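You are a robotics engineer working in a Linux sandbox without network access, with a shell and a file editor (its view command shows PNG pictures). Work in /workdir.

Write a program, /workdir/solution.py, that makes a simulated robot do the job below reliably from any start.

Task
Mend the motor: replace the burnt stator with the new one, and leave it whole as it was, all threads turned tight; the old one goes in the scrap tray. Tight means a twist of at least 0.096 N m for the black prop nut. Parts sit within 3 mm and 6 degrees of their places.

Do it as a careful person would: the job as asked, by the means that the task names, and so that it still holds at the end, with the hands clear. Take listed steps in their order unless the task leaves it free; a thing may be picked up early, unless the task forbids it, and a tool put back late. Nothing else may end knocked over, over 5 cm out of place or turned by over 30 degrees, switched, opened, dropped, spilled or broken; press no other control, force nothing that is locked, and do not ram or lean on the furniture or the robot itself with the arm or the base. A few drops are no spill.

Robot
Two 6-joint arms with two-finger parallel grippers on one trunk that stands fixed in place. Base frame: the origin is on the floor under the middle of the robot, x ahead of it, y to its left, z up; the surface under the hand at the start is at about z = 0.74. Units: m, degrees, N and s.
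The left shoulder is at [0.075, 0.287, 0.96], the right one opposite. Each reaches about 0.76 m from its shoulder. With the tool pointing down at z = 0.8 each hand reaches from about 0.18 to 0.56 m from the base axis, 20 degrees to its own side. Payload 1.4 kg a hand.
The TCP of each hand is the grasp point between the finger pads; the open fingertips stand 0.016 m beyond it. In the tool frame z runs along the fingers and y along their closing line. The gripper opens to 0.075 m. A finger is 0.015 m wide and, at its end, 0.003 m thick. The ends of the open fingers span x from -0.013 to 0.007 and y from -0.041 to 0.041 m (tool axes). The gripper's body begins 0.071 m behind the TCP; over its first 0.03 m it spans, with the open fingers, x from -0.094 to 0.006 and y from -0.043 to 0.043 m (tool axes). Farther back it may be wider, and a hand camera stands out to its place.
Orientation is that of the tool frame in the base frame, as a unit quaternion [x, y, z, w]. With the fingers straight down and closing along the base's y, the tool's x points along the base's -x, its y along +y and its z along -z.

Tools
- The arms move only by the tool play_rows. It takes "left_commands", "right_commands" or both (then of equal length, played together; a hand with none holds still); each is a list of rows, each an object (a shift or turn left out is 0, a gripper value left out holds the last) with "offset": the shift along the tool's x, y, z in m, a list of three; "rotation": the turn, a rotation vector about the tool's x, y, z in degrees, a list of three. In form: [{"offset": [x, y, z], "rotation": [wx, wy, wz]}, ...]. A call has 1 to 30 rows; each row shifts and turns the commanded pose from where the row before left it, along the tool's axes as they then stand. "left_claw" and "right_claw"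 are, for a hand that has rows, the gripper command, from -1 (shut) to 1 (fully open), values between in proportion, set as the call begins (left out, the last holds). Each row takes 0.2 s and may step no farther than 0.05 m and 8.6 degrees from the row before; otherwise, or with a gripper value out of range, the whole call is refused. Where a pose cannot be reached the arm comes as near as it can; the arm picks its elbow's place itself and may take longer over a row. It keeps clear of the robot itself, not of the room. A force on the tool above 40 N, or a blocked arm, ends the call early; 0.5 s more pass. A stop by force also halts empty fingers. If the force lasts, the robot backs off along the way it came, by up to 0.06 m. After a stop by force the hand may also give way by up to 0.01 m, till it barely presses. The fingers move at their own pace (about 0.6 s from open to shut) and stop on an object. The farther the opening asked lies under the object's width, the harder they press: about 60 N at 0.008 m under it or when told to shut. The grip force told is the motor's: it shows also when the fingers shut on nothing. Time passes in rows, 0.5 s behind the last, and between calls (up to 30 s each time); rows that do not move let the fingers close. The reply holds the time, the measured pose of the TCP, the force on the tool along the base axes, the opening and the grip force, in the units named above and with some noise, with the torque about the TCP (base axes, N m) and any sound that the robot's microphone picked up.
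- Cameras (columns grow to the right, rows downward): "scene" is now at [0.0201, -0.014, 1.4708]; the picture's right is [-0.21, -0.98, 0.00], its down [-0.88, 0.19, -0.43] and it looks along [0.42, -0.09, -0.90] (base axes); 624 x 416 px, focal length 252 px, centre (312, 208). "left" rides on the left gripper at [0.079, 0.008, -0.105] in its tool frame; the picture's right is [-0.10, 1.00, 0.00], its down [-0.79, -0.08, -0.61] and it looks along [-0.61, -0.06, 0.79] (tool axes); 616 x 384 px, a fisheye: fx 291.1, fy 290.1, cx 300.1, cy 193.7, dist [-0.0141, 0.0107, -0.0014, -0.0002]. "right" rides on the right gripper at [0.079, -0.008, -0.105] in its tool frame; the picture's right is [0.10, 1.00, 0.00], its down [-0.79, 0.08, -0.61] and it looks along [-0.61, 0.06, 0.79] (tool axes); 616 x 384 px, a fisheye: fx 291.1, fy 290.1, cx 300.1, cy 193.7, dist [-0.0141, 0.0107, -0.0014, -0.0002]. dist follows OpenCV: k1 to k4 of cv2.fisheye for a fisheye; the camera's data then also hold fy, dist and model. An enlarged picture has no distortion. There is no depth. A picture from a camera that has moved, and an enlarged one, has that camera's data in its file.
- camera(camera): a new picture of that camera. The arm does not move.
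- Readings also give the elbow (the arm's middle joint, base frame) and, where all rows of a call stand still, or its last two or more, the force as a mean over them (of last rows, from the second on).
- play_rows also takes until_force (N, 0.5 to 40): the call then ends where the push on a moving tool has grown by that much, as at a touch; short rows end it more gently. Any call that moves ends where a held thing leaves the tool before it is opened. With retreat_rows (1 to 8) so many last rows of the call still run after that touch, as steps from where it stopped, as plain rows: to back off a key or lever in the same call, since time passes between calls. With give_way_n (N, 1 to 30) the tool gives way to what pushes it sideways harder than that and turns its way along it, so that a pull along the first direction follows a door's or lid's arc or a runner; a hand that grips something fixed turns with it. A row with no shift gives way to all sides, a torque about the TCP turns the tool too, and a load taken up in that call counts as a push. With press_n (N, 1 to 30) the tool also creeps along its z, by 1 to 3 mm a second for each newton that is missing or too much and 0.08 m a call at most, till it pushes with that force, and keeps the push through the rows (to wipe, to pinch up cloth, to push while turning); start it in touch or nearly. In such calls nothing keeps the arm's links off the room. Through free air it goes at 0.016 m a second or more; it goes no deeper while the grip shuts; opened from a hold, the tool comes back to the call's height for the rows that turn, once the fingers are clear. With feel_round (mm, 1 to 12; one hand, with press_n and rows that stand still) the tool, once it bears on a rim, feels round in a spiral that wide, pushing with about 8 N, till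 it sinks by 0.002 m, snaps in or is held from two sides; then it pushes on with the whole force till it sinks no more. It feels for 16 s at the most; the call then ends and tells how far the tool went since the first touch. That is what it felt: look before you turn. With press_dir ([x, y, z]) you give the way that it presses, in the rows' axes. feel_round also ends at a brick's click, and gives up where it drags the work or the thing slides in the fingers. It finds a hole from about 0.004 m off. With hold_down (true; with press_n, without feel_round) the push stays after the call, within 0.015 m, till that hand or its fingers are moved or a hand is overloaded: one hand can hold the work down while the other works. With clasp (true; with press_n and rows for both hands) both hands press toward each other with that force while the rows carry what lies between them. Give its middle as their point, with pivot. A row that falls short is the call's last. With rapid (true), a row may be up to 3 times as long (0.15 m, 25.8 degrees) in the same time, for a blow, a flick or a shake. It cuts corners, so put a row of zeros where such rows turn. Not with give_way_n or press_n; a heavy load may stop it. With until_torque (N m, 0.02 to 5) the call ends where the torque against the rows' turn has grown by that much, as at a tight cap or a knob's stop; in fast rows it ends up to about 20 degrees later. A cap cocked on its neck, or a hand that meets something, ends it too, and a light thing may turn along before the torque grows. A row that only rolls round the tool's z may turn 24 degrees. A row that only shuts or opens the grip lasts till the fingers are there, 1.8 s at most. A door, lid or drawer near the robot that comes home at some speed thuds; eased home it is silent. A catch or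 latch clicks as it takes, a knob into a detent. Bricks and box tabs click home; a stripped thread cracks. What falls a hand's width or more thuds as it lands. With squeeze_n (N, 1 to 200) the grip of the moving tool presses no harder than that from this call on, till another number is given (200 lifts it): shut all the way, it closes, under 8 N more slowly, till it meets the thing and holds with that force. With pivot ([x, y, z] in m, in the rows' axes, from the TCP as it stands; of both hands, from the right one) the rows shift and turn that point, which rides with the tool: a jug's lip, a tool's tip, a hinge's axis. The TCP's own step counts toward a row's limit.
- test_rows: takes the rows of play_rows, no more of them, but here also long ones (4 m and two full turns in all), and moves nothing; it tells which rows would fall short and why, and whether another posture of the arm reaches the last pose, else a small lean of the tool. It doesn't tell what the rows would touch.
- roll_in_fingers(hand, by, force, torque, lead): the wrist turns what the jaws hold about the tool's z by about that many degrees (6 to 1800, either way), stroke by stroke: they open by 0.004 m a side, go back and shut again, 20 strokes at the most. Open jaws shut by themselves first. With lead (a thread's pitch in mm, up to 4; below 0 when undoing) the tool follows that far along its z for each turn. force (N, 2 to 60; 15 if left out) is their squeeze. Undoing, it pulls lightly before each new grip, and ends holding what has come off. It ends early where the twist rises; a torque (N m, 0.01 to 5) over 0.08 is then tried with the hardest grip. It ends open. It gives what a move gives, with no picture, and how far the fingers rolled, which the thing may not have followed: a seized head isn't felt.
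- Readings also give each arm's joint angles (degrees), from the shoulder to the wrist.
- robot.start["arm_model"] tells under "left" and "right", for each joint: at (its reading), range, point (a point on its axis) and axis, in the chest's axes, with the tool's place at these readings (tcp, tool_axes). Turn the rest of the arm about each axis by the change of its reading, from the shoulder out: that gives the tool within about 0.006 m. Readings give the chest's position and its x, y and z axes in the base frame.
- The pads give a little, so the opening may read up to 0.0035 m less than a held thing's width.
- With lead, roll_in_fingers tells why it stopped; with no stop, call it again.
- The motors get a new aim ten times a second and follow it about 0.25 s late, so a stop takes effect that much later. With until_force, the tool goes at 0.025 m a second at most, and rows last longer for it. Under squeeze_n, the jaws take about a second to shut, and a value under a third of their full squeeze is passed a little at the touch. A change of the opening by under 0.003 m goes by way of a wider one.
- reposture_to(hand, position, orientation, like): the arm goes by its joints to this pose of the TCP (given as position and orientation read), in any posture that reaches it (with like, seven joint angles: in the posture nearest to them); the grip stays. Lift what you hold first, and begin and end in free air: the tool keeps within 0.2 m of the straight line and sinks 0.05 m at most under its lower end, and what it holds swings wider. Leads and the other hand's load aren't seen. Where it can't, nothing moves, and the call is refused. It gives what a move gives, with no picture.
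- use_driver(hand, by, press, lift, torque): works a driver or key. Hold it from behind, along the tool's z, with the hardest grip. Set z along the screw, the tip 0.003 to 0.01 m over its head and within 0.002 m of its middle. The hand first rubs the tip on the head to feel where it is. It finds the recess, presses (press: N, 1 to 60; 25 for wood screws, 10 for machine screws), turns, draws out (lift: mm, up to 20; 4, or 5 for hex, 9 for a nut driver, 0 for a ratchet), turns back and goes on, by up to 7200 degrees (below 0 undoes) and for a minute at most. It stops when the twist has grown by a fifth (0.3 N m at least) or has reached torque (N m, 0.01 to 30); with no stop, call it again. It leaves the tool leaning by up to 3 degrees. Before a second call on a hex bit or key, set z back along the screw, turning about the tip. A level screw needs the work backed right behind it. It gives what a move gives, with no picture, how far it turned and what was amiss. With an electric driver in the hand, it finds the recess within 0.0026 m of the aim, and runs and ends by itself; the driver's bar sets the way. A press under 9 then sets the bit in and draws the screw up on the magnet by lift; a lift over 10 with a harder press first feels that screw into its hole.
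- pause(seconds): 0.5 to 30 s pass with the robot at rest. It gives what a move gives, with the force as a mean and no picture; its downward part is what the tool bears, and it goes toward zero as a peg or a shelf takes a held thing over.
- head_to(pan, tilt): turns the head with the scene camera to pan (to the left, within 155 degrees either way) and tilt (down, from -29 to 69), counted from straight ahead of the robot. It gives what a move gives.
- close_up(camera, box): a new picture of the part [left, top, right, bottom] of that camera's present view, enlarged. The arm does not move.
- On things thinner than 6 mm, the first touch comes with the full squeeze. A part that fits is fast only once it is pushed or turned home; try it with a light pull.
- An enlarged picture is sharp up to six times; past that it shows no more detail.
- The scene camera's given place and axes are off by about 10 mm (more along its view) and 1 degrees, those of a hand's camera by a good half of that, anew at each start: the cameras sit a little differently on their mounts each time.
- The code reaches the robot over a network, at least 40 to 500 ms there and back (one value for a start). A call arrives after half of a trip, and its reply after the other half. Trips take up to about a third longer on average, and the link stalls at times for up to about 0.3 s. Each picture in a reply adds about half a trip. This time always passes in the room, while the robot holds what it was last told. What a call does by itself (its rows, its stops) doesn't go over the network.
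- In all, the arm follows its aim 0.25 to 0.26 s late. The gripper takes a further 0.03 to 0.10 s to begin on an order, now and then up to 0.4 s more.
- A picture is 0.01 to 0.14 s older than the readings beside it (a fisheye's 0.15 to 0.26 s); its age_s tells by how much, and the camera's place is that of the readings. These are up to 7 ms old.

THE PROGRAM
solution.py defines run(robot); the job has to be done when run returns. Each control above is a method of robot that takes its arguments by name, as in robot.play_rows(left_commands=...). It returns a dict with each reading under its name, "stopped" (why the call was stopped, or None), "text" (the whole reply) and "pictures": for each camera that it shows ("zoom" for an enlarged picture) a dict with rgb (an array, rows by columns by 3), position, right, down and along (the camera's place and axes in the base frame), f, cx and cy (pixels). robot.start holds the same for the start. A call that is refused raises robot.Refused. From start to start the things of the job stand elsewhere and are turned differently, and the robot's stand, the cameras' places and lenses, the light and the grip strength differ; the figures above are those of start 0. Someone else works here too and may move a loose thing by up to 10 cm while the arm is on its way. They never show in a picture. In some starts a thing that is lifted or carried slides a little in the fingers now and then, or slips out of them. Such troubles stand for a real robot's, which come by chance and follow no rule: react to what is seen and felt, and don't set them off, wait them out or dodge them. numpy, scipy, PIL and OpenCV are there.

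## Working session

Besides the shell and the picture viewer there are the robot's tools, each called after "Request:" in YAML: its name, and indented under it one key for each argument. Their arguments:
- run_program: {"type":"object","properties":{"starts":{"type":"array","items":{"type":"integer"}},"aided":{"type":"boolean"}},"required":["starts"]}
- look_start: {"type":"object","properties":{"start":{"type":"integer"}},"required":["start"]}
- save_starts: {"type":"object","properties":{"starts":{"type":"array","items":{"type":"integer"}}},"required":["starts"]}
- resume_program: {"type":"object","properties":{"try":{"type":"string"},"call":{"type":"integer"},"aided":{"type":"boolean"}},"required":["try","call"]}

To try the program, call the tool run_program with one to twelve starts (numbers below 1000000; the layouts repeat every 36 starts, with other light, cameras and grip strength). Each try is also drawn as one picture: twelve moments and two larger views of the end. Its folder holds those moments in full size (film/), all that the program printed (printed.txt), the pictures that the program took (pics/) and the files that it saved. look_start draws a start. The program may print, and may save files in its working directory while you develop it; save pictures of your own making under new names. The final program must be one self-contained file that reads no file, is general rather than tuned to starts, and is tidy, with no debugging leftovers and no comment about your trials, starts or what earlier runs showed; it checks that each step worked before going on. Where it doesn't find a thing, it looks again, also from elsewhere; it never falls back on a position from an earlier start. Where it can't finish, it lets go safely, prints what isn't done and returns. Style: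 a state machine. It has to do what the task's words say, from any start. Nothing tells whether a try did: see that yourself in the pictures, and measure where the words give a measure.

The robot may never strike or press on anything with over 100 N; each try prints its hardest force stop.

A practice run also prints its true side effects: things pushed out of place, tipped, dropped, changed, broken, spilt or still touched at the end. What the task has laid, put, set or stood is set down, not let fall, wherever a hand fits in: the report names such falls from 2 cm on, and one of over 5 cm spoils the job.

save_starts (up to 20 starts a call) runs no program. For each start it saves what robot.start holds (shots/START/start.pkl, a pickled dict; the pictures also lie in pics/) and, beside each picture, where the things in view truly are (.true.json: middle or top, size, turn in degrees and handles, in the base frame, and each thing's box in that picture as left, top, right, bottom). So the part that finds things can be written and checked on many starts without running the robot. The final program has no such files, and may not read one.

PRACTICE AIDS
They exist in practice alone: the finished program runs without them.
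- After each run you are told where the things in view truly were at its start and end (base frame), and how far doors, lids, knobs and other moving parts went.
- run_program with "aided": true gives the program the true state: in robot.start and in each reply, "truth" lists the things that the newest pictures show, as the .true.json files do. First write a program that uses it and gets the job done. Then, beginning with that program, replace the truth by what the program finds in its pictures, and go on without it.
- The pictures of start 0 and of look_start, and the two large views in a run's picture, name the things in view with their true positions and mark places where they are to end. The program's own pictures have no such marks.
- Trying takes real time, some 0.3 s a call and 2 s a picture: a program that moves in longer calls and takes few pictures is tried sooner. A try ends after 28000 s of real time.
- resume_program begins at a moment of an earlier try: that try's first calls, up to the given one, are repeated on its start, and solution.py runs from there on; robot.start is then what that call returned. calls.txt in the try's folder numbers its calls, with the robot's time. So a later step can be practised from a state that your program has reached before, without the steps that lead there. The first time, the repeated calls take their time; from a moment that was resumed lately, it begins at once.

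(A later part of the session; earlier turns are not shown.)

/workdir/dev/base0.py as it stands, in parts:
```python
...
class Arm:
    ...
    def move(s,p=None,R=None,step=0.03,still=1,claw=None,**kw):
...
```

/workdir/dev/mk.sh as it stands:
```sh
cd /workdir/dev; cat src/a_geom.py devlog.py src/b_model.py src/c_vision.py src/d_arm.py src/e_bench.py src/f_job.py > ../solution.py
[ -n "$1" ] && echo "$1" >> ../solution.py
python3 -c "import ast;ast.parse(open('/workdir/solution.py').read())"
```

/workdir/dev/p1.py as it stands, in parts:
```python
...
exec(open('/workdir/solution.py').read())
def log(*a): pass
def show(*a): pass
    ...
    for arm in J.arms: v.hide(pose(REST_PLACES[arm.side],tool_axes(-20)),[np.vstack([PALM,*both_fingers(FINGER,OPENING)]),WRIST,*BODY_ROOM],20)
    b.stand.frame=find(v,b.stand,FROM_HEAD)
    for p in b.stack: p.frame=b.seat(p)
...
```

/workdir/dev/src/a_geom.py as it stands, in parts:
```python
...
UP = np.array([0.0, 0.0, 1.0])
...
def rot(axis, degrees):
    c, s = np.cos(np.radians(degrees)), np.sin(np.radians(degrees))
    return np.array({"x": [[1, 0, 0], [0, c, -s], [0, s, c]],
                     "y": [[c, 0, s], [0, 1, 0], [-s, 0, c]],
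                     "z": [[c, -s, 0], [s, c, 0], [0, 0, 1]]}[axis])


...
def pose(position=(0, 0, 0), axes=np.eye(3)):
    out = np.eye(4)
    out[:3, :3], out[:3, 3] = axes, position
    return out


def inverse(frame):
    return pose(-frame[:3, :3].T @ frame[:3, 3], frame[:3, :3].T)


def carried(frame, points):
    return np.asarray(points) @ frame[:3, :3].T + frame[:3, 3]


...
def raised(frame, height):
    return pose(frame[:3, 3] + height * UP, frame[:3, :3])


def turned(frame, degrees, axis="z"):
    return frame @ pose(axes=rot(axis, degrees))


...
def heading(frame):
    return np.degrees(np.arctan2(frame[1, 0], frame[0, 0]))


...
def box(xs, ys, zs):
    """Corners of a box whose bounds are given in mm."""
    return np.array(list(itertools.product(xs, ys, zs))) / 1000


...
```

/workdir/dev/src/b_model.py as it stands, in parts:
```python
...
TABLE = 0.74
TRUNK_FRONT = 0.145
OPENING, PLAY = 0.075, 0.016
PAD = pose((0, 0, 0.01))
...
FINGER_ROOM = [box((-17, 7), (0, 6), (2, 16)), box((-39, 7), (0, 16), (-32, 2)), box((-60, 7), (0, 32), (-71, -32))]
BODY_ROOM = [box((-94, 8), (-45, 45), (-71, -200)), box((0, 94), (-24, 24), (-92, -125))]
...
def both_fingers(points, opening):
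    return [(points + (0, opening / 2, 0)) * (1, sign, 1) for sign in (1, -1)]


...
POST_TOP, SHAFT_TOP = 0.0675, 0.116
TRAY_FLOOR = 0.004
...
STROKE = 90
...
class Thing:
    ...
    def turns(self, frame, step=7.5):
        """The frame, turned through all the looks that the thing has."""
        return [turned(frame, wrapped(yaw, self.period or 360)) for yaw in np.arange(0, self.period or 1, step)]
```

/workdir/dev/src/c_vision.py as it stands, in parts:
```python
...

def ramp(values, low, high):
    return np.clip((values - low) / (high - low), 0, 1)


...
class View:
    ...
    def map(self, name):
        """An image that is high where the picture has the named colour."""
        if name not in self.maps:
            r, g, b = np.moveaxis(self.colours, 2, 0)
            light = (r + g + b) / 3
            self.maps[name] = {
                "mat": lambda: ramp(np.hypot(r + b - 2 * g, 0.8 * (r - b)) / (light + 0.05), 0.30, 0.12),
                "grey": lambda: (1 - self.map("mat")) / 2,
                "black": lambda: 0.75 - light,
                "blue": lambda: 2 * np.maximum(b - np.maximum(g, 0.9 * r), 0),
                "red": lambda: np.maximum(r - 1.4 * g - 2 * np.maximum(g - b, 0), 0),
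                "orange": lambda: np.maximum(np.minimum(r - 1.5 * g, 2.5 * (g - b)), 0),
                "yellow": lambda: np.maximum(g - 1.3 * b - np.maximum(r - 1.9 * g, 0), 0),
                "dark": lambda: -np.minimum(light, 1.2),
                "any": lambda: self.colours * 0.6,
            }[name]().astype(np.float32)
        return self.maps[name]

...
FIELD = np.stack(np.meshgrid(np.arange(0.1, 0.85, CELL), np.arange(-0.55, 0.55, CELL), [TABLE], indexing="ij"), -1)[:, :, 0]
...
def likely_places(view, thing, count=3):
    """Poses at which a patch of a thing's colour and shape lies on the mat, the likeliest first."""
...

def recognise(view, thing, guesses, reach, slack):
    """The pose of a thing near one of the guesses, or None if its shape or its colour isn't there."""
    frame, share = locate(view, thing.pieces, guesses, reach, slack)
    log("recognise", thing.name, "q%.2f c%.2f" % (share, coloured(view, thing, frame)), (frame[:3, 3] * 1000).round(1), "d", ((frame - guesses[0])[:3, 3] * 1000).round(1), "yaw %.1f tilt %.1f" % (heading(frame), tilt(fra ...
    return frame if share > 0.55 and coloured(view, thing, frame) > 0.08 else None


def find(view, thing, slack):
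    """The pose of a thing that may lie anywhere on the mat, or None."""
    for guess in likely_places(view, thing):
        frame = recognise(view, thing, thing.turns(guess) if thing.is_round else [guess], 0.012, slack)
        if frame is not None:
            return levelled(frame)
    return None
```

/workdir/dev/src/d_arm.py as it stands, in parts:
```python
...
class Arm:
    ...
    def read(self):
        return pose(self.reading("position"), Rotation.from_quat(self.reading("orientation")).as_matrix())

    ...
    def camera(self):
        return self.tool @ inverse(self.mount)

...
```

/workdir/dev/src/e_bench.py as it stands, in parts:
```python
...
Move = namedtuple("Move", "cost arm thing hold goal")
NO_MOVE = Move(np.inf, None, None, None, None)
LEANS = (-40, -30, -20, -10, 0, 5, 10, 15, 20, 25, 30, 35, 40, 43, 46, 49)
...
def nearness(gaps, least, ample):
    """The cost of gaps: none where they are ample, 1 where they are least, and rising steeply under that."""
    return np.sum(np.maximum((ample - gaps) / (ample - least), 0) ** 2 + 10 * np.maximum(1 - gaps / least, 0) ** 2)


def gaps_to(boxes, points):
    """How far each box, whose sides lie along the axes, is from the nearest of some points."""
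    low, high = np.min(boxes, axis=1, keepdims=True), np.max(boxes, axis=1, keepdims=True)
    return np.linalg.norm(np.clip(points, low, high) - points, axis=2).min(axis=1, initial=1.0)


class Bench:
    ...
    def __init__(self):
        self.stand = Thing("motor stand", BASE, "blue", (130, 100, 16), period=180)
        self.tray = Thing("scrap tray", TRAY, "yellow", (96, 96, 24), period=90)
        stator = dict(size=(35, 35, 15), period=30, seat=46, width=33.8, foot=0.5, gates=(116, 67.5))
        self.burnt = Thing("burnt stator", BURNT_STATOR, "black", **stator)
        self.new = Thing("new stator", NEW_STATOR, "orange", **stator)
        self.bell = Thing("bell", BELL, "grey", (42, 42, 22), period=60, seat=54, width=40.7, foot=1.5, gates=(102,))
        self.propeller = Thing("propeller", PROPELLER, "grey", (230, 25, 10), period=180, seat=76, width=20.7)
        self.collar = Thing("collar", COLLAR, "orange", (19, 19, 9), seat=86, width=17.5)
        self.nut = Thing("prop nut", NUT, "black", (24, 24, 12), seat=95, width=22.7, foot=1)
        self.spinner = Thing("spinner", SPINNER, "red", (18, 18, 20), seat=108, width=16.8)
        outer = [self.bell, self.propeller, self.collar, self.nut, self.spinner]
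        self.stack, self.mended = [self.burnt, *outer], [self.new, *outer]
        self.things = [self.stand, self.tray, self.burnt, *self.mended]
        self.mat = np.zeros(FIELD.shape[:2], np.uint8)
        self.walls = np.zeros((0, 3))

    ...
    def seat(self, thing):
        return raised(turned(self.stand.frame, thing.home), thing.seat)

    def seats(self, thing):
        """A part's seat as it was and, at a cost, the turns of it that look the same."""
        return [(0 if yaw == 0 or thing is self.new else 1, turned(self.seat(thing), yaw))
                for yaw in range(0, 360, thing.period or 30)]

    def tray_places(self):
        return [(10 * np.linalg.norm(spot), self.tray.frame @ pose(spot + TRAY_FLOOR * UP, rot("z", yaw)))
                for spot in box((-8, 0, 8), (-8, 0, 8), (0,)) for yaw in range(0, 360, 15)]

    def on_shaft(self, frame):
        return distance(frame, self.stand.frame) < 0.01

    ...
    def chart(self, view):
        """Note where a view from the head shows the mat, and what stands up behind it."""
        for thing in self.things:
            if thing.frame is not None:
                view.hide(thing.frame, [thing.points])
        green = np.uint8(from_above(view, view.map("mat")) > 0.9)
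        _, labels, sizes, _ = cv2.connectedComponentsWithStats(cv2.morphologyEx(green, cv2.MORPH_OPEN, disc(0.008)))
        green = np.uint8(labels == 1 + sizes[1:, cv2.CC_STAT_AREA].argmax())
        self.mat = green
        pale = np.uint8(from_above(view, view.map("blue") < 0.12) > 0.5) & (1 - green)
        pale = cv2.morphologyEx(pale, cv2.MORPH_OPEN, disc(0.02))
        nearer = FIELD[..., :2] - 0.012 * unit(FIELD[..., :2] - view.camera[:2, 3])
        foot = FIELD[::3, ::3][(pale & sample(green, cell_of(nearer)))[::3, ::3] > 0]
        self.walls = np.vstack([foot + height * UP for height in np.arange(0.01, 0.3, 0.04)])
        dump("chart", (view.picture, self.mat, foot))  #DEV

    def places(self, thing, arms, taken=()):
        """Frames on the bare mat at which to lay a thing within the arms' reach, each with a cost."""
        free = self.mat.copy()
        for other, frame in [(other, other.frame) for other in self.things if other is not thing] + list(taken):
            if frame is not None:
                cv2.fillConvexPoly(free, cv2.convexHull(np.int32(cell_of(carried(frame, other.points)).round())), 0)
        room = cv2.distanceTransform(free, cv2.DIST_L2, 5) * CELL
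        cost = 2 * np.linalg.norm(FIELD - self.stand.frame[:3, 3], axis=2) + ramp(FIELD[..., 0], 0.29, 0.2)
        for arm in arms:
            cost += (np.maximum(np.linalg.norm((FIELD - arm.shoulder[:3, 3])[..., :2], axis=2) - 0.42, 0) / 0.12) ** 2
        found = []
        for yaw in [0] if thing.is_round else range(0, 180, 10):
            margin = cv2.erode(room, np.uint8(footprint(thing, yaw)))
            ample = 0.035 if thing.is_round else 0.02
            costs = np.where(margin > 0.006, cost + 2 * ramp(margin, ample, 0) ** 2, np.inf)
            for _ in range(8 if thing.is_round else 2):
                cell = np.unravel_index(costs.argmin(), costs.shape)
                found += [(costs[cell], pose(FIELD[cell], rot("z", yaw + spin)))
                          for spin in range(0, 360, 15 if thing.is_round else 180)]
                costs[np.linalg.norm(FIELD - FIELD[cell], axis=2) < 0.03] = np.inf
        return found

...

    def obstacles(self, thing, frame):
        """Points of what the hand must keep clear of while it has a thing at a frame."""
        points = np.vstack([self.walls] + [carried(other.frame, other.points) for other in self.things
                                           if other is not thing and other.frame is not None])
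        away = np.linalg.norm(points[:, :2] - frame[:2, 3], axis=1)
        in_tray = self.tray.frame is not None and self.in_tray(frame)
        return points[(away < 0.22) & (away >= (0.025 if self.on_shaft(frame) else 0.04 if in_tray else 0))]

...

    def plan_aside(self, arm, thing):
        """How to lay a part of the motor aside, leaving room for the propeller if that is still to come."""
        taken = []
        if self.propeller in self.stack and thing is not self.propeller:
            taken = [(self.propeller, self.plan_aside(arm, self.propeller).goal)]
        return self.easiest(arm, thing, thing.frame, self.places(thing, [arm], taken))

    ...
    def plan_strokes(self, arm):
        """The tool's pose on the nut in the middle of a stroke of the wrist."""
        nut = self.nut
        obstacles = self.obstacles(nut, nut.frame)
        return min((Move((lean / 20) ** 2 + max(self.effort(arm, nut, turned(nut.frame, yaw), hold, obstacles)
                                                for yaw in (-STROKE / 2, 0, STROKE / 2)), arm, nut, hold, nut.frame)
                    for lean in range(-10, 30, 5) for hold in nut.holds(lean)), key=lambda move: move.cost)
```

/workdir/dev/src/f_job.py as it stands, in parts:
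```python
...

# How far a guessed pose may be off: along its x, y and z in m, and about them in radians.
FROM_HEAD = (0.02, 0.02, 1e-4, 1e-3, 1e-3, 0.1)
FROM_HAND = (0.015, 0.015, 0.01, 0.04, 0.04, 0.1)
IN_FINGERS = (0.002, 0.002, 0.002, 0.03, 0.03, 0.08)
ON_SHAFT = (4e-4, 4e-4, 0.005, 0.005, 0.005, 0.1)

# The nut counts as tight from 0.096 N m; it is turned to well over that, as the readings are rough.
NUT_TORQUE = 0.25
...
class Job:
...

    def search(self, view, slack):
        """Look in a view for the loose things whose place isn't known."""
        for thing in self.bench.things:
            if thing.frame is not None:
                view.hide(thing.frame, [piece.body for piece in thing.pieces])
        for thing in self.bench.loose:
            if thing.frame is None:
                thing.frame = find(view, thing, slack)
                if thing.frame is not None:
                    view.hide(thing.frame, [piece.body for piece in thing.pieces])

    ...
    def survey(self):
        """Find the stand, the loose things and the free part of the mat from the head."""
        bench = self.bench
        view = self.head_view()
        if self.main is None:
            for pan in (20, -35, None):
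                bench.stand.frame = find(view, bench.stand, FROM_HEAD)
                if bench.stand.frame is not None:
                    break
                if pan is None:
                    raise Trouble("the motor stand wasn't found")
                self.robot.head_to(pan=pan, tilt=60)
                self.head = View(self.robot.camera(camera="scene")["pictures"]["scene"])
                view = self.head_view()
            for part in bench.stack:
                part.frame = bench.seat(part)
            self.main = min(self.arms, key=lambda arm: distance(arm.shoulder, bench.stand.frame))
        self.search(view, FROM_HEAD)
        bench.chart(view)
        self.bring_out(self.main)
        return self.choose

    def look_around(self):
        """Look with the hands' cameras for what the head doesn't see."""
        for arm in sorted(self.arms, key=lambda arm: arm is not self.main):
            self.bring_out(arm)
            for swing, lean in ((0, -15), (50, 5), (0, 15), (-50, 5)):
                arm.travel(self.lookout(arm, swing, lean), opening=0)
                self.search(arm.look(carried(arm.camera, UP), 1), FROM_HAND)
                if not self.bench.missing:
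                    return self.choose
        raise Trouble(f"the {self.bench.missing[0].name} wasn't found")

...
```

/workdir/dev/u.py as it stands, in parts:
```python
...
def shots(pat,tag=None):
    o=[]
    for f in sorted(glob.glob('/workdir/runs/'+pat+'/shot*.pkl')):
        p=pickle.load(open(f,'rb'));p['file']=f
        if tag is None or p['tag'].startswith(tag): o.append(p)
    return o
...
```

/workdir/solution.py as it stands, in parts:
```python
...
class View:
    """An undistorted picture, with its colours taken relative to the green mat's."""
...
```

```bash
cd /workdir/dev; cat > ed.py <<'EOF'
def sub(f,a,b):
    f='/workdir/dev/src/'+f; s=open(f).read(); assert s.count(a)==1,(f,a,s.count(a)); open(f,'w').write(s.replace(a,b))
def between(f,a,b,new):
    f='/workdir/dev/src/'+f; s=open(f).read(); assert s.count(a)==1,(f,a,s.count(a)); i=s.index(a); j=s.index(b,i+1) if b else len(s); open(f,'w').write(s[:i]+new+s[j:])
EOF
python3 - <<'EOF'
from ed import *
between('e_bench.py','    def obstacles(','    def plan_aside','''    def efforts(self, arm, thing, place):
        """A function that tells how hard it is for an arm to have a thing at a place, from the tool's pose."""
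        points = np.vstack([self.walls] + [carried(other.frame, other.points) for other in self.things
                                           if other is not thing and other.frame is not None])
        away = np.linalg.norm(points[:, :2] - place[:2, 3], axis=1)
        points = points[(away < 0.2) & (away >= (0.025 if self.on_shaft(place) else 0))]
        lift = TABLE + SHAFT_TOP + 0.012 - place[2, 3] if self.on_shaft(place) else 0.025
        fingers = [room for one in FINGER_ROOM for room in both_fingers(one, thing.width + PLAY)]
        sight_line = np.linspace(inverse(arm.mount)[:3, 3], PAD[:3, 3], 8)[1:-1, None]
        known = {}

        def crowding(tool):
            near, corners = carried(inverse(tool), points), carried(tool, np.vstack(BODY_ROOM))
            near = near[np.all(np.abs(near[:, :2]) < (0.125, 0.08), axis=1)]
            return (nearness(gaps_to(fingers, near), 0.003, 0.012) / 2
                    + nearness(gaps_to(BODY_ROOM, near), 0.012, 0.03)
                    + nearness(corners[:, 2].min() - TABLE, 0.006, 0.02)
                    + nearness(corners[:, 0].min() - arm.shift[0] - TRUNK_FRONT, 0.012, 0.03)
                    + 0.5 * (gaps_to(sight_line, near).min() < 0.014))

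        def effort(tool):
            key = (tool * 1000).round().astype(int).tobytes()
            if key not in known:
                strain = max(arm.strain(tool), arm.strain(raised(tool, lift)))
                known[key] = strain if strain == np.inf else strain + crowding(tool)
            return known[key]

        return effort

    def easiest(self, arm, thing, frame, places):
        """The easiest move by which an arm brings a thing from a frame to one of the places."""
        if arm.held is thing:
            holds = [(0, arm.hold)]
        else:
            effort = self.efforts(arm, thing, frame)
            steepest = 25 if any(self.on_shaft(place.frame) for place in places) else 90
            holds = sorted((((lean / 30) ** 2 + effort(frame @ hold), hold) for lean in LEANS if abs(lean) <= steepest
                            for hold in thing.holds(lean)), key=lambda entry: entry[0])
        best = NO_MOVE
        for place in sorted(places, key=lambda place: place.cost):
            effort = self.efforts(arm, thing, place.frame)
            for (hold_cost, hold), spin in itertools.product(holds, place.spins):
                if place.cost + hold_cost + 0.05 >= best.cost:
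                    break
                goal = turned(place.frame, spin)
                cost = place.cost + hold_cost + effort(goal @ hold)
                if cost < best.cost:
                    best = Move(cost, arm, thing, hold, goal)
        return best

''')
sub('e_bench.py','NO_MOVE =','''# A thing may be put at frame, turned by any of the spins.
Place = namedtuple("Place", "cost frame spins")
NO_MOVE =''')
between('e_bench.py','    def seats(','    def on_shaft','''    def seats(self, thing):
        """A part's seat as it was and, at a cost, the turns of it that look the same."""
        return [Place(0, self.seat(thing), [0]),
                Place(0 if thing is self.new else 1, self.seat(thing), range(0, 360, thing.period or 30))]

    def tray_places(self):
        return [Place(20 * np.linalg.norm(spot), self.tray.frame @ pose(spot + TRAY_FLOOR * UP), range(0, 360, 15))
                for spot in box((-8, 0, 8), (-8, 0, 8), (0,))]

''')
sub('e_bench.py','''                found += [(costs[cell], pose(FIELD[cell], rot("z", yaw + spin)))
                          for spin in range(0, 360, 15 if thing.is_round else 180)]
''','''                found.append(Place(costs[cell], pose(FIELD[cell], rot("z", yaw)), range(0, 360, 15 if thing.is_round else 180)))
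''')
sub('e_bench.py','''        obstacles = self.obstacles(nut, nut.frame)
        return min((Move((lean / 20) ** 2 + max(self.effort(arm, nut, turned(nut.frame, yaw), hold, obstacles)
                                                for yaw in (-STROKE / 2, 0, STROKE / 2)), arm, nut, hold, nut.frame)
                    for lean in range(-10, 30, 5) for hold in nut.holds(lean)), key=lambda move: move.cost)''','''        effort = self.efforts(arm, nut, nut.frame)
        sweep = [turned(nut.frame, yaw) for yaw in np.linspace(-STROKE / 2, STROKE / 2, 4)]
        return min((Move((lean / 20) ** 2 + max(effort(frame @ hold) for frame in sweep), arm, nut, hold, nut.frame)
                    for lean in range(-10, 30, 5) for hold in nut.holds(lean)), key=lambda move: move.cost)''')
s=open('/workdir/dev/src/e_bench.py').read().replace('goals','places');open('/workdir/dev/src/e_bench.py','w').write(s)
sub('e_bench.py','''        stator = dict(''','''        self.tray.points = self.tray.points[np.abs(self.tray.points[:, :2]).max(axis=1) > 0.044]
        stator = dict(''')
sub('f_job.py','''                bench.stand.frame = find(view, bench.stand, FROM_HEAD)''','''                bench.stand.frame = find(view, bench.stand, FROM_HEAD, 0.4)''')
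sub('c_vision.py','def find(view, thing, slack):','def find(view, thing, slack, least=0.55):')
sub('c_vision.py','0.012, slack)','0.012, slack, least)')
sub('c_vision.py','def recognise(view, thing, guesses, reach, slack):','def recognise(view, thing, guesses, reach, slack, least=0.55):')
sub('c_vision.py','share > 0.55 and','share > least and')
EOF
sh mk.sh; sed -i 's/^def log(\*a): pass/def log(*a):\n    if a[0] in("likely","recognise"): print("     ",a[1][:5],a[-1] if a[0]=="likely" else a[2],end="")/' p1.py; rm -f /tmp/m.png; python3 p1.py | cut -c1-420
```

```text
      motor 0.82      motor q0.85 c0.73      scrap 1.0      scrap q1.00 c0.98      new s 0.57      new s q0.90 c0.270 missing [] 2.0
   spinn r c0.3 l-0 y[43, 45] | prop  r c0.1 l-0 y[43, 43] | prop  r c0.7 l-0 y[43, -75] | colla r c1.3 l-10 y[73, 90] | prope r c0.7 l-0 y[73, 40] | bell r c0.7 l-0 y[43, 60] | burnt r c3.0 l35 y[43, 46] | new s r c0.3 l15 y[45, 13] | bell r c0.0 l-0 y[60, 43] | prope r c0.0 l-0 y[40, 73] | colla r c0.9 l-10 y[90, 73] | prop  r c0.3 l-0 y[-75, 43] | spinn r c0.0 l-0 y[45, 43] 8.4
      motor 0.78      motor q0.87 c0.70      scrap 1.0      scrap q1.00 c0.9810 missing ['new stator'] 1.9
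   spinn r c0.2 l-0 y[19, 15] | prop  r c0.1 l-0 y[19, 19] | prop  r c0.3 l-0 y[19, -30] | colla r c0.3 l-0 y[4, 45] | prope r c0.3 l-0 y[4, 60] | bell r c0.5 l-0 y[19, 45] | burnt r c0.7 l15 y[34, 47] | new s r c5.7 l-30 y[0, -120] | new s r c0.9 l-20 y[-120, 94] | bell r c0.1 l-0 y[45, 19] | prope r c0.0 l-0 y[60, 4] | colla r c0.1 l-0 y[45, 4] | prop  r c0.0 l-0 y[0, 49] | spinn r c0.0 l-0 y[30, 34] 6.4
      motor 0.74      motor q0.89 c0.68      scrap 1.0      scrap q1.00 c0.99      new s 0.42      new s q0.84 c0.1212 missing [] 2.0
   spinn l c0.5 l10 y[-33, 15] | prop  l c0.3 l5 y[-63, -63] | prop  l c0.7 l15 y[-33, -45] | colla l c0.8 l15 y[27, -45] | prope l c0.6 l5 y[42, -90] | bell l c0.9 l10 y[-33, -75] | burnt l c0.8 l25 y[-48, -1] | new s l c10.6 l49 y[-8, -15] | new s l c0.1 l10 y[-45, -48] | bell l c0.1 l10 y[-60, -18] | prope l c0.2 l5 y[-90, 42] | colla l c0.5 l15 y[-45, 27] | prop  l c0.3 l15 y[-45, -33] | spinn l c0.1 l10 y[15, -3
      motor 0.83      motor q0.65 c0.77      scrap 1.0      scrap q0.86 c0.94      new s 0.47      new s q0.88 c0.1815 missing [] 1.9
   spinn r c0.4 l-0 y[13, 30] | prop  r c0.1 l-0 y[13, 13] | prop  r c0.5 l-0 y[13, 60] | colla r c0.6 l-0 y[73, 0] | prope r c0.4 l-0 y[73, 80] | bell r c0.4 l-0 y[13, -15] | burnt r c2.4 l35 y[13, 46] | new s r c0.1 l5 y[23, -17] | bell r c0.0 l-0 y[0, 28] | prope r c0.2 l-0 y[80, 73] | colla r c0.2 l-0 y[0, 73] | prop  r c0.1 l5 y[45, -2] | spinn r c0.0 l-0 y[60, 43] 7.2
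      motor 0.8      motor q0.91 c0.73      scrap 1.0      scrap q0.94 c0.94      new s 0.39      new s q0.84 c0.1417 missing [] 2.9
   spinn r c0.4 l10 y[9, -15] | prop  r c0.3 l10 y[9, 9] | prop  r c0.5 l10 y[9, -45] | colla r c0.5 l10 y[-6, -45] | prope r c0.3 l10 y[-6, -10] | bell r c0.5 l10 y[9, -15] | burnt r c1.3 l30 y[24, 6] | new s r c0.1 l10 y[30, -6] | bell r c0.1 l10 y[15, 39] | prope r c0.1 l10 y[-10, -6] | colla r c0.2 l10 y[-45, -6] | prop  r c0.1 l10 y[-15, 39] | spinn r c0.1 l10 y[15, 39] 6.4
      motor 0.84      motor q0.64 c0.76      scrap 1.0      scrap q1.00 c0.98      new s 0.57      new s q0.94 c0.3022 missing [] 2.0
   spinn r c0.5 l15 y[24, 45] | prop  r c0.6 l10 y[24, 24] | prop  r c0.6 l15 y[24, 15] | colla r c0.6 l15 y[69, 30] | prope r c0.7 l15 y[69, -20] | bell r c0.7 l15 y[24, 30] | burnt r c3.9 l15 y[39, 30] | burnt l c1.2 l25 y[-90, 1] | new s r c0.3 l15 y[53, 9] | bell r c0.3 l15 y[30, 24] | prope r c0.4 l15 y[-20, 69] | colla r c0.3 l15 y[30, 69] | prop  r c0.3 l15 y[30, 39] | spinn r c0.3 l15 y[45, 24] 8.0
      motor 0.81      motor q0.67 c0.72      scrap 0.77      scrap q0.64 c0.8425 missing ['new stator'] 2.2
   spinn l c0.5 l-0 y[-59, 30] | prop  l c0.3 l5 y[-74, -74] | prop  l c0.6 l-0 y[-59, -90] | colla l c0.7 l5 y[-74, -90] | prope l c0.3 l-0 y[-74, -80] | bell l c0.5 l5 y[-59, -75] | burnt l c0.9 l20 y[-44, -95] | new s l c0.0 l-0 y[0, -74] | bell l c0.1 l5 y[-75, -59] | prope l c0.1 l-0 y[-80, -74] | colla l c0.1 l5 y[-90, -74] | prop  l c0.0 l-0 y[-90, -59] | spinn l c0.1 l-0 y[30, -59] 6.9
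      motor 0.84      motor q0.53 c0.75      motor 0.41      motor q0.06 c0.80      motor 0.39      motor q0.26 c0.50Traceback (most recent call last):
  File "/workdir/dev/p1.py", line 19, in <module>
    for p in b.stack: p.frame=b.seat(p)
                              ~~~~~~^^^
  File "<string>", line 847, in seat
  File "<string>", line 53, in turned
ValueError: matmul: Input operand 0 does not have enough dimensions (has 0, gufunc core with signature (n?,k),(k,m?)->(n?,m?) requires 1)
```

View /tmp/m.png

```text
The path /tmp/m.png does not exist. Please provide a valid path.
```

```bash
cd /workdir/dev; sed -i 's/find(v,b.stand,FROM_HEAD)/find(v,b.stand,FROM_HEAD,.4)/' p1.py; rm -f /tmp/m.png; python3 p1.py | cut -c1-420 | tail -6
```

```text
      motor 0.84      motor q0.53 c0.75      scrap 1.0      scrap q0.56 c0.92      new s 0.53      new s q0.82 c0.2033 missing [] 2.5
   spinn r c0.5 l5 y[25, 30] | prop  r c0.1 l-0 y[25, 25] | prop  r c0.6 l5 y[25, -45] | colla r c0.6 l-0 y[70, 75] | prope r c0.4 l-0 y[70, -40] | bell r c0.8 l5 y[25, 60] | burnt r c4.9 l49 y[40, 40] | new s r c7.2 l49 y[30, -15] | new s r c0.1 l5 y[-45, 70] | bell r c0.2 l10 y[15, -20] | prope r c0.1 l-0 y[-40, 70] | colla r c0.2 l-0 y[75, 70] | prop  r c0.1 l-0 y[-45, 25] | spinn r c0.1 l-0 y[30, 25] 10.0
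      motor 0.81      motor q0.62 c0.71      scrap 1.0      scrap q1.00 c0.99      new s 0.54      new s q0.93 c0.2534 missing [] 2.3
   spinn r c0.4 l-0 y[11, -45] | prop  r c0.1 l-0 y[11, 11] | prop  r c0.4 l-0 y[11, -45] | colla r c0.6 l-0 y[101, 90] | prope r c0.5 l-0 y[101, 70] | bell r c0.5 l-0 y[11, -60] | burnt r c2.7 l40 y[11, 45] | new s r c0.0 l-0 y[37, -19] | bell r c0.0 l-0 y[-45, 26] | prope r c0.2 l-0 y[70, 101] | colla r c0.4 l-0 y[90, 101] | prop  r c0.1 l-0 y[-45, 11] | spinn r c0.0 l-0 y[-45, 11] 9.1
      motor 0.77      motor q0.89 c0.68      scrap 1.0      scrap q1.00 c0.99      new s 0.56      new s q0.93 c0.246 missing [] 2.6
   spinn r c0.3 l-0 y[7, 0] | prop  r c0.1 l-0 y[7, 7] | prop  r c0.4 l5 y[7, 45] | colla r c0.4 l-0 y[7, 0] | prope r c0.2 l-0 y[7, 20] | bell r c0.3 l-0 y[7, 0] | burnt r c1.7 l30 y[7, 40] | new s r c0.8 l25 y[37, 37] | bell r c0.0 l-0 y[15, 22] | prope r c0.0 l-0 y[20, 7] | colla r c0.0 l-0 y[0, 7] | prop  r c0.1 l5 y[45, 7] | spinn r c0.0 l-0 y[-15, -8] 7.4
```

View /tmp/m.png

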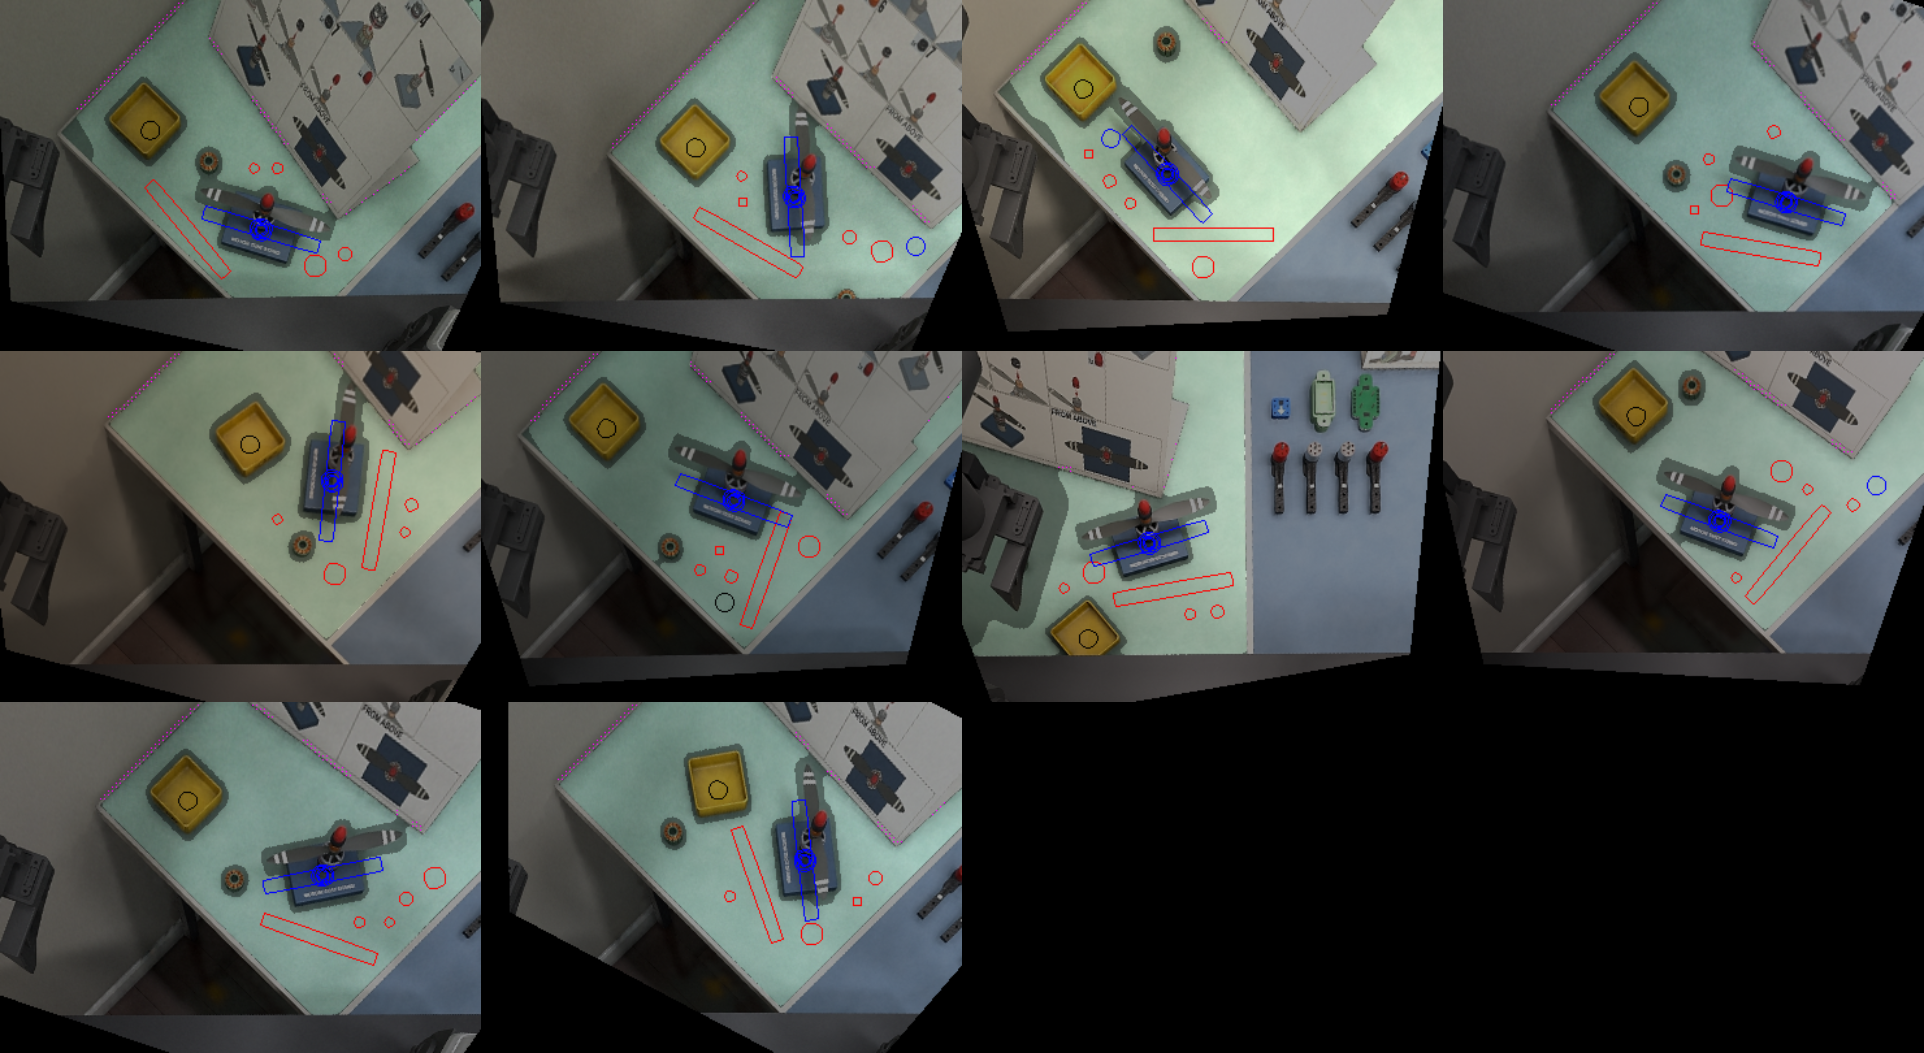

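```bash
cd /workdir/dev; cat > /tmp/c.py <<'EOF'
import sys;sys.path.insert(0,'/workdir/dev')
from u import *
import os;os.chdir('/tmp')
exec(open('/workdir/solution.py').read())
P={0:((330,100),(600,270),(50,50)),10:((400,60),(600,260),(50,50)),12:((400,40),(560,370),(50,30)),15:((450,40),(560,240),(50,50)),17:((480,20),(560,250),(50,50)),22:((480,50),(560,280),(50,50)),25:((200,40),(500,250),(200,40)),33:((400,30),(580,240),(50,50)),34:((420,30),(540,230),(50,50)),6:((400,30),(560,240),(50,50))}
for s in shots('006_*','map'):
    n=int(s['file'].split('start')[1].split('/')[0]);v=View(s)
    print(n,v.green,*[np.median(v.colours[y-12:y+12,x-20:x+20],axis=(0,1)).round(2) for x,y in P[n]])
EOF
python3 /tmp/c.py
```

```text
0 [109.6258 136.8511 120.8418] [1.8  1.45 1.52] [1.   0.97 1.24] [1.34 1.07 1.09]
10 [136.3534 164.3337 149.0175] [1.74 1.42 1.49] [1.1  1.08 1.13] [1.3  1.04 1.04]
12 [181.9949 207.576  181.6823] [1.27 1.09 1.22] [1.01 0.99 1.23] [0.6  0.5  0.54]
15 [122.4543 151.9542 144.8337] [1.94 1.57 1.65] [1.2  1.14 1.44] [1.31 1.04 1.05]
17 [137.3958 150.7841 127.6345] [1.77 1.5  1.6 ] [1.05 1.01 1.27] [1.15 0.94 0.95]
22 [ 99.215  122.5804 111.8531] [1.94 1.56 1.65] [1.13 1.08 1.37] [1.37 1.08 1.1 ]
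25 [135.7509 156.7201 140.8781] [1.65 1.36 1.41] [1.36 1.31 1.63] [1.65 1.36 1.41]
33 [110.0906 128.7759 116.9207] [2.11 1.73 1.84] [1.42 1.35 1.72] [1.49 1.19 1.23]
34 [123.0785 151.2408 142.3255] [1.86 1.5  1.57] [1.06 1.02 1.28] [1.41 1.11 1.12]
6 [130.8999 160.2954 150.6642] [1.67 1.37 1.45] [1.14 1.1  1.38] [1.35 1.1  1.11]
```

```bash
cd /workdir/dev; python3 - <<'EOF'
from ed import *
sub('c_vision.py','''                "black":''','''                "pale": lambda: r > 0.95 * b,
                "black":''')
sub('e_bench.py','view.map("blue") < 0.12','view.map("pale")')
between('c_vision.py','def find(',None,'''def find(view, thing, least=0.55):
    """The pose of a thing that may lie anywhere on the mat, or None."""
    eye = view.camera[:3, 3]
    for guess in likely_places(view, thing):
        frame = recognise(view, thing, thing.turns(guess) if thing.is_round else [guess], 0.012, FREE, least)
        if frame is not None:
            ray = frame[:3, 3] - eye
            return pose(eye + ray * (TABLE - eye[2]) / ray[2], rot("z", heading(frame)))
    return None
''')
between('f_job.py','# How far a guessed pose','# The nut counts','')
sub('c_vision.py','def ramp(','''# How far a guessed pose may be off: along its x, y and z in m, and about them in radians.
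FREE = (0.015, 0.015, 0.012, 0.04, 0.04, 0.1)
IN_FINGERS = (0.002, 0.002, 0.002, 0.03, 0.03, 0.08)
ON_SHAFT = (0.0004, 0.0004, 0.005, 0.005, 0.005, 0.1)


def ramp(''')
s=open('src/f_job.py').read().replace('view, FROM_HEAD)','view)').replace('stand, FROM_HEAD, 0.4','stand, 0.4').replace('1), FROM_HAND)','1))').replace('FROM_HAND','FREE').replace('search(self, view, slack)','search(self, view)').replace('find(view, thing, slack)','find(view, thing)')
open('src/f_job.py','w').write(s)
EOF
sed -i 's/,FROM_HEAD//g' p1.py; sh mk.sh; grep -n FROM_ src/*
```

```text
(no output)
```

Request:
run_program:
  starts: [13]
  aided: true

```text
start 13: the program ran to its end; ended at 653 s after 381 calls; force stops 0; side effects: none; picture: runs/020_start13/film.png
truly, at the start (base frame, m): motor test stand middle [0.399, -0.198, 0.798], turned -95.0 degrees; stator middle [0.345, 0.002, 0.748], turned -134.0 degrees; motor bell middle [0.399, -0.198, 0.805], turned -95.0 degrees; long propeller middle [0.399, -0.198, 0.821], turned -5.0 degrees; orange collar middle [0.399, -0.198, 0.83], turned -95.0 degrees; black prop nut middle [0.399, -0.198, 0.841], turned -95.0 degrees; red spinner middle [0.399, -0.198, 0.858], turned -95.0 degrees; burnt stator middle [0.399, -0.198, 0.794], turned -95.0 degrees; scrap top [0.479, -0.022, 0.744], turned 94.0 degrees; red motor arm middle [0.34, -0.47, 0.76], turned -45.0 degrees; silver motor arm middle [0.296, -0.514, 0.76], turned -45.0 degrees; silver motor arm middle [0.252, -0.557, 0.76], turned -45.0 degrees; blue flight controller middle [0.439, -0.577, 0.744], turned -135.0 degrees; red motor arm middle [0.208, -0.601, 0.76], turned -45.0 degrees; scrap tray middle [0.479, -0.022, 0.752], turned 94.0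 degrees; motor leaflet middle [0.702, -0.248, 0.873], turned -130.0 degrees
truly, at the end (base frame, m): motor test stand middle [0.402, -0.192, 0.798], turned -92.0 degrees; stator middle [0.345, 0.002, 0.748], turned -134.0 degrees; motor bell middle [0.402, -0.192, 0.805], turned -92.0 degrees; long propeller middle [0.402, -0.192, 0.821], turned -2.0 degrees; orange collar middle [0.52, -0.182, 0.744], turned -115.0 degrees; black prop nut middle [0.295, -0.272, 0.746], turned 6.0 degrees; red spinner middle [0.42, -0.402, 0.75], turned -138.0 degrees; burnt stator middle [0.402, -0.192, 0.794], turned -92.0 degrees; scrap top [0.479, -0.022, 0.744], turned 94.0 degrees; scrap tray middle [0.479, -0.022, 0.752], turned 94.0 degrees; motor leaflet middle [0.702, -0.248, 0.873], turned -130.0 degrees; red motor arm middle [0.34, -0.47, 0.76], turned -45.0 degrees; silver motor arm middle [0.296, -0.514, 0.76], turned -45.0 degrees; blue flight controller middle [0.439, -0.577, 0.744], turned -135.0 degrees; silver motor arm middle [0.252, -0.557, 0.76], turned -45.0 degrees
pick_up: the propeller doesn't show where it was
```

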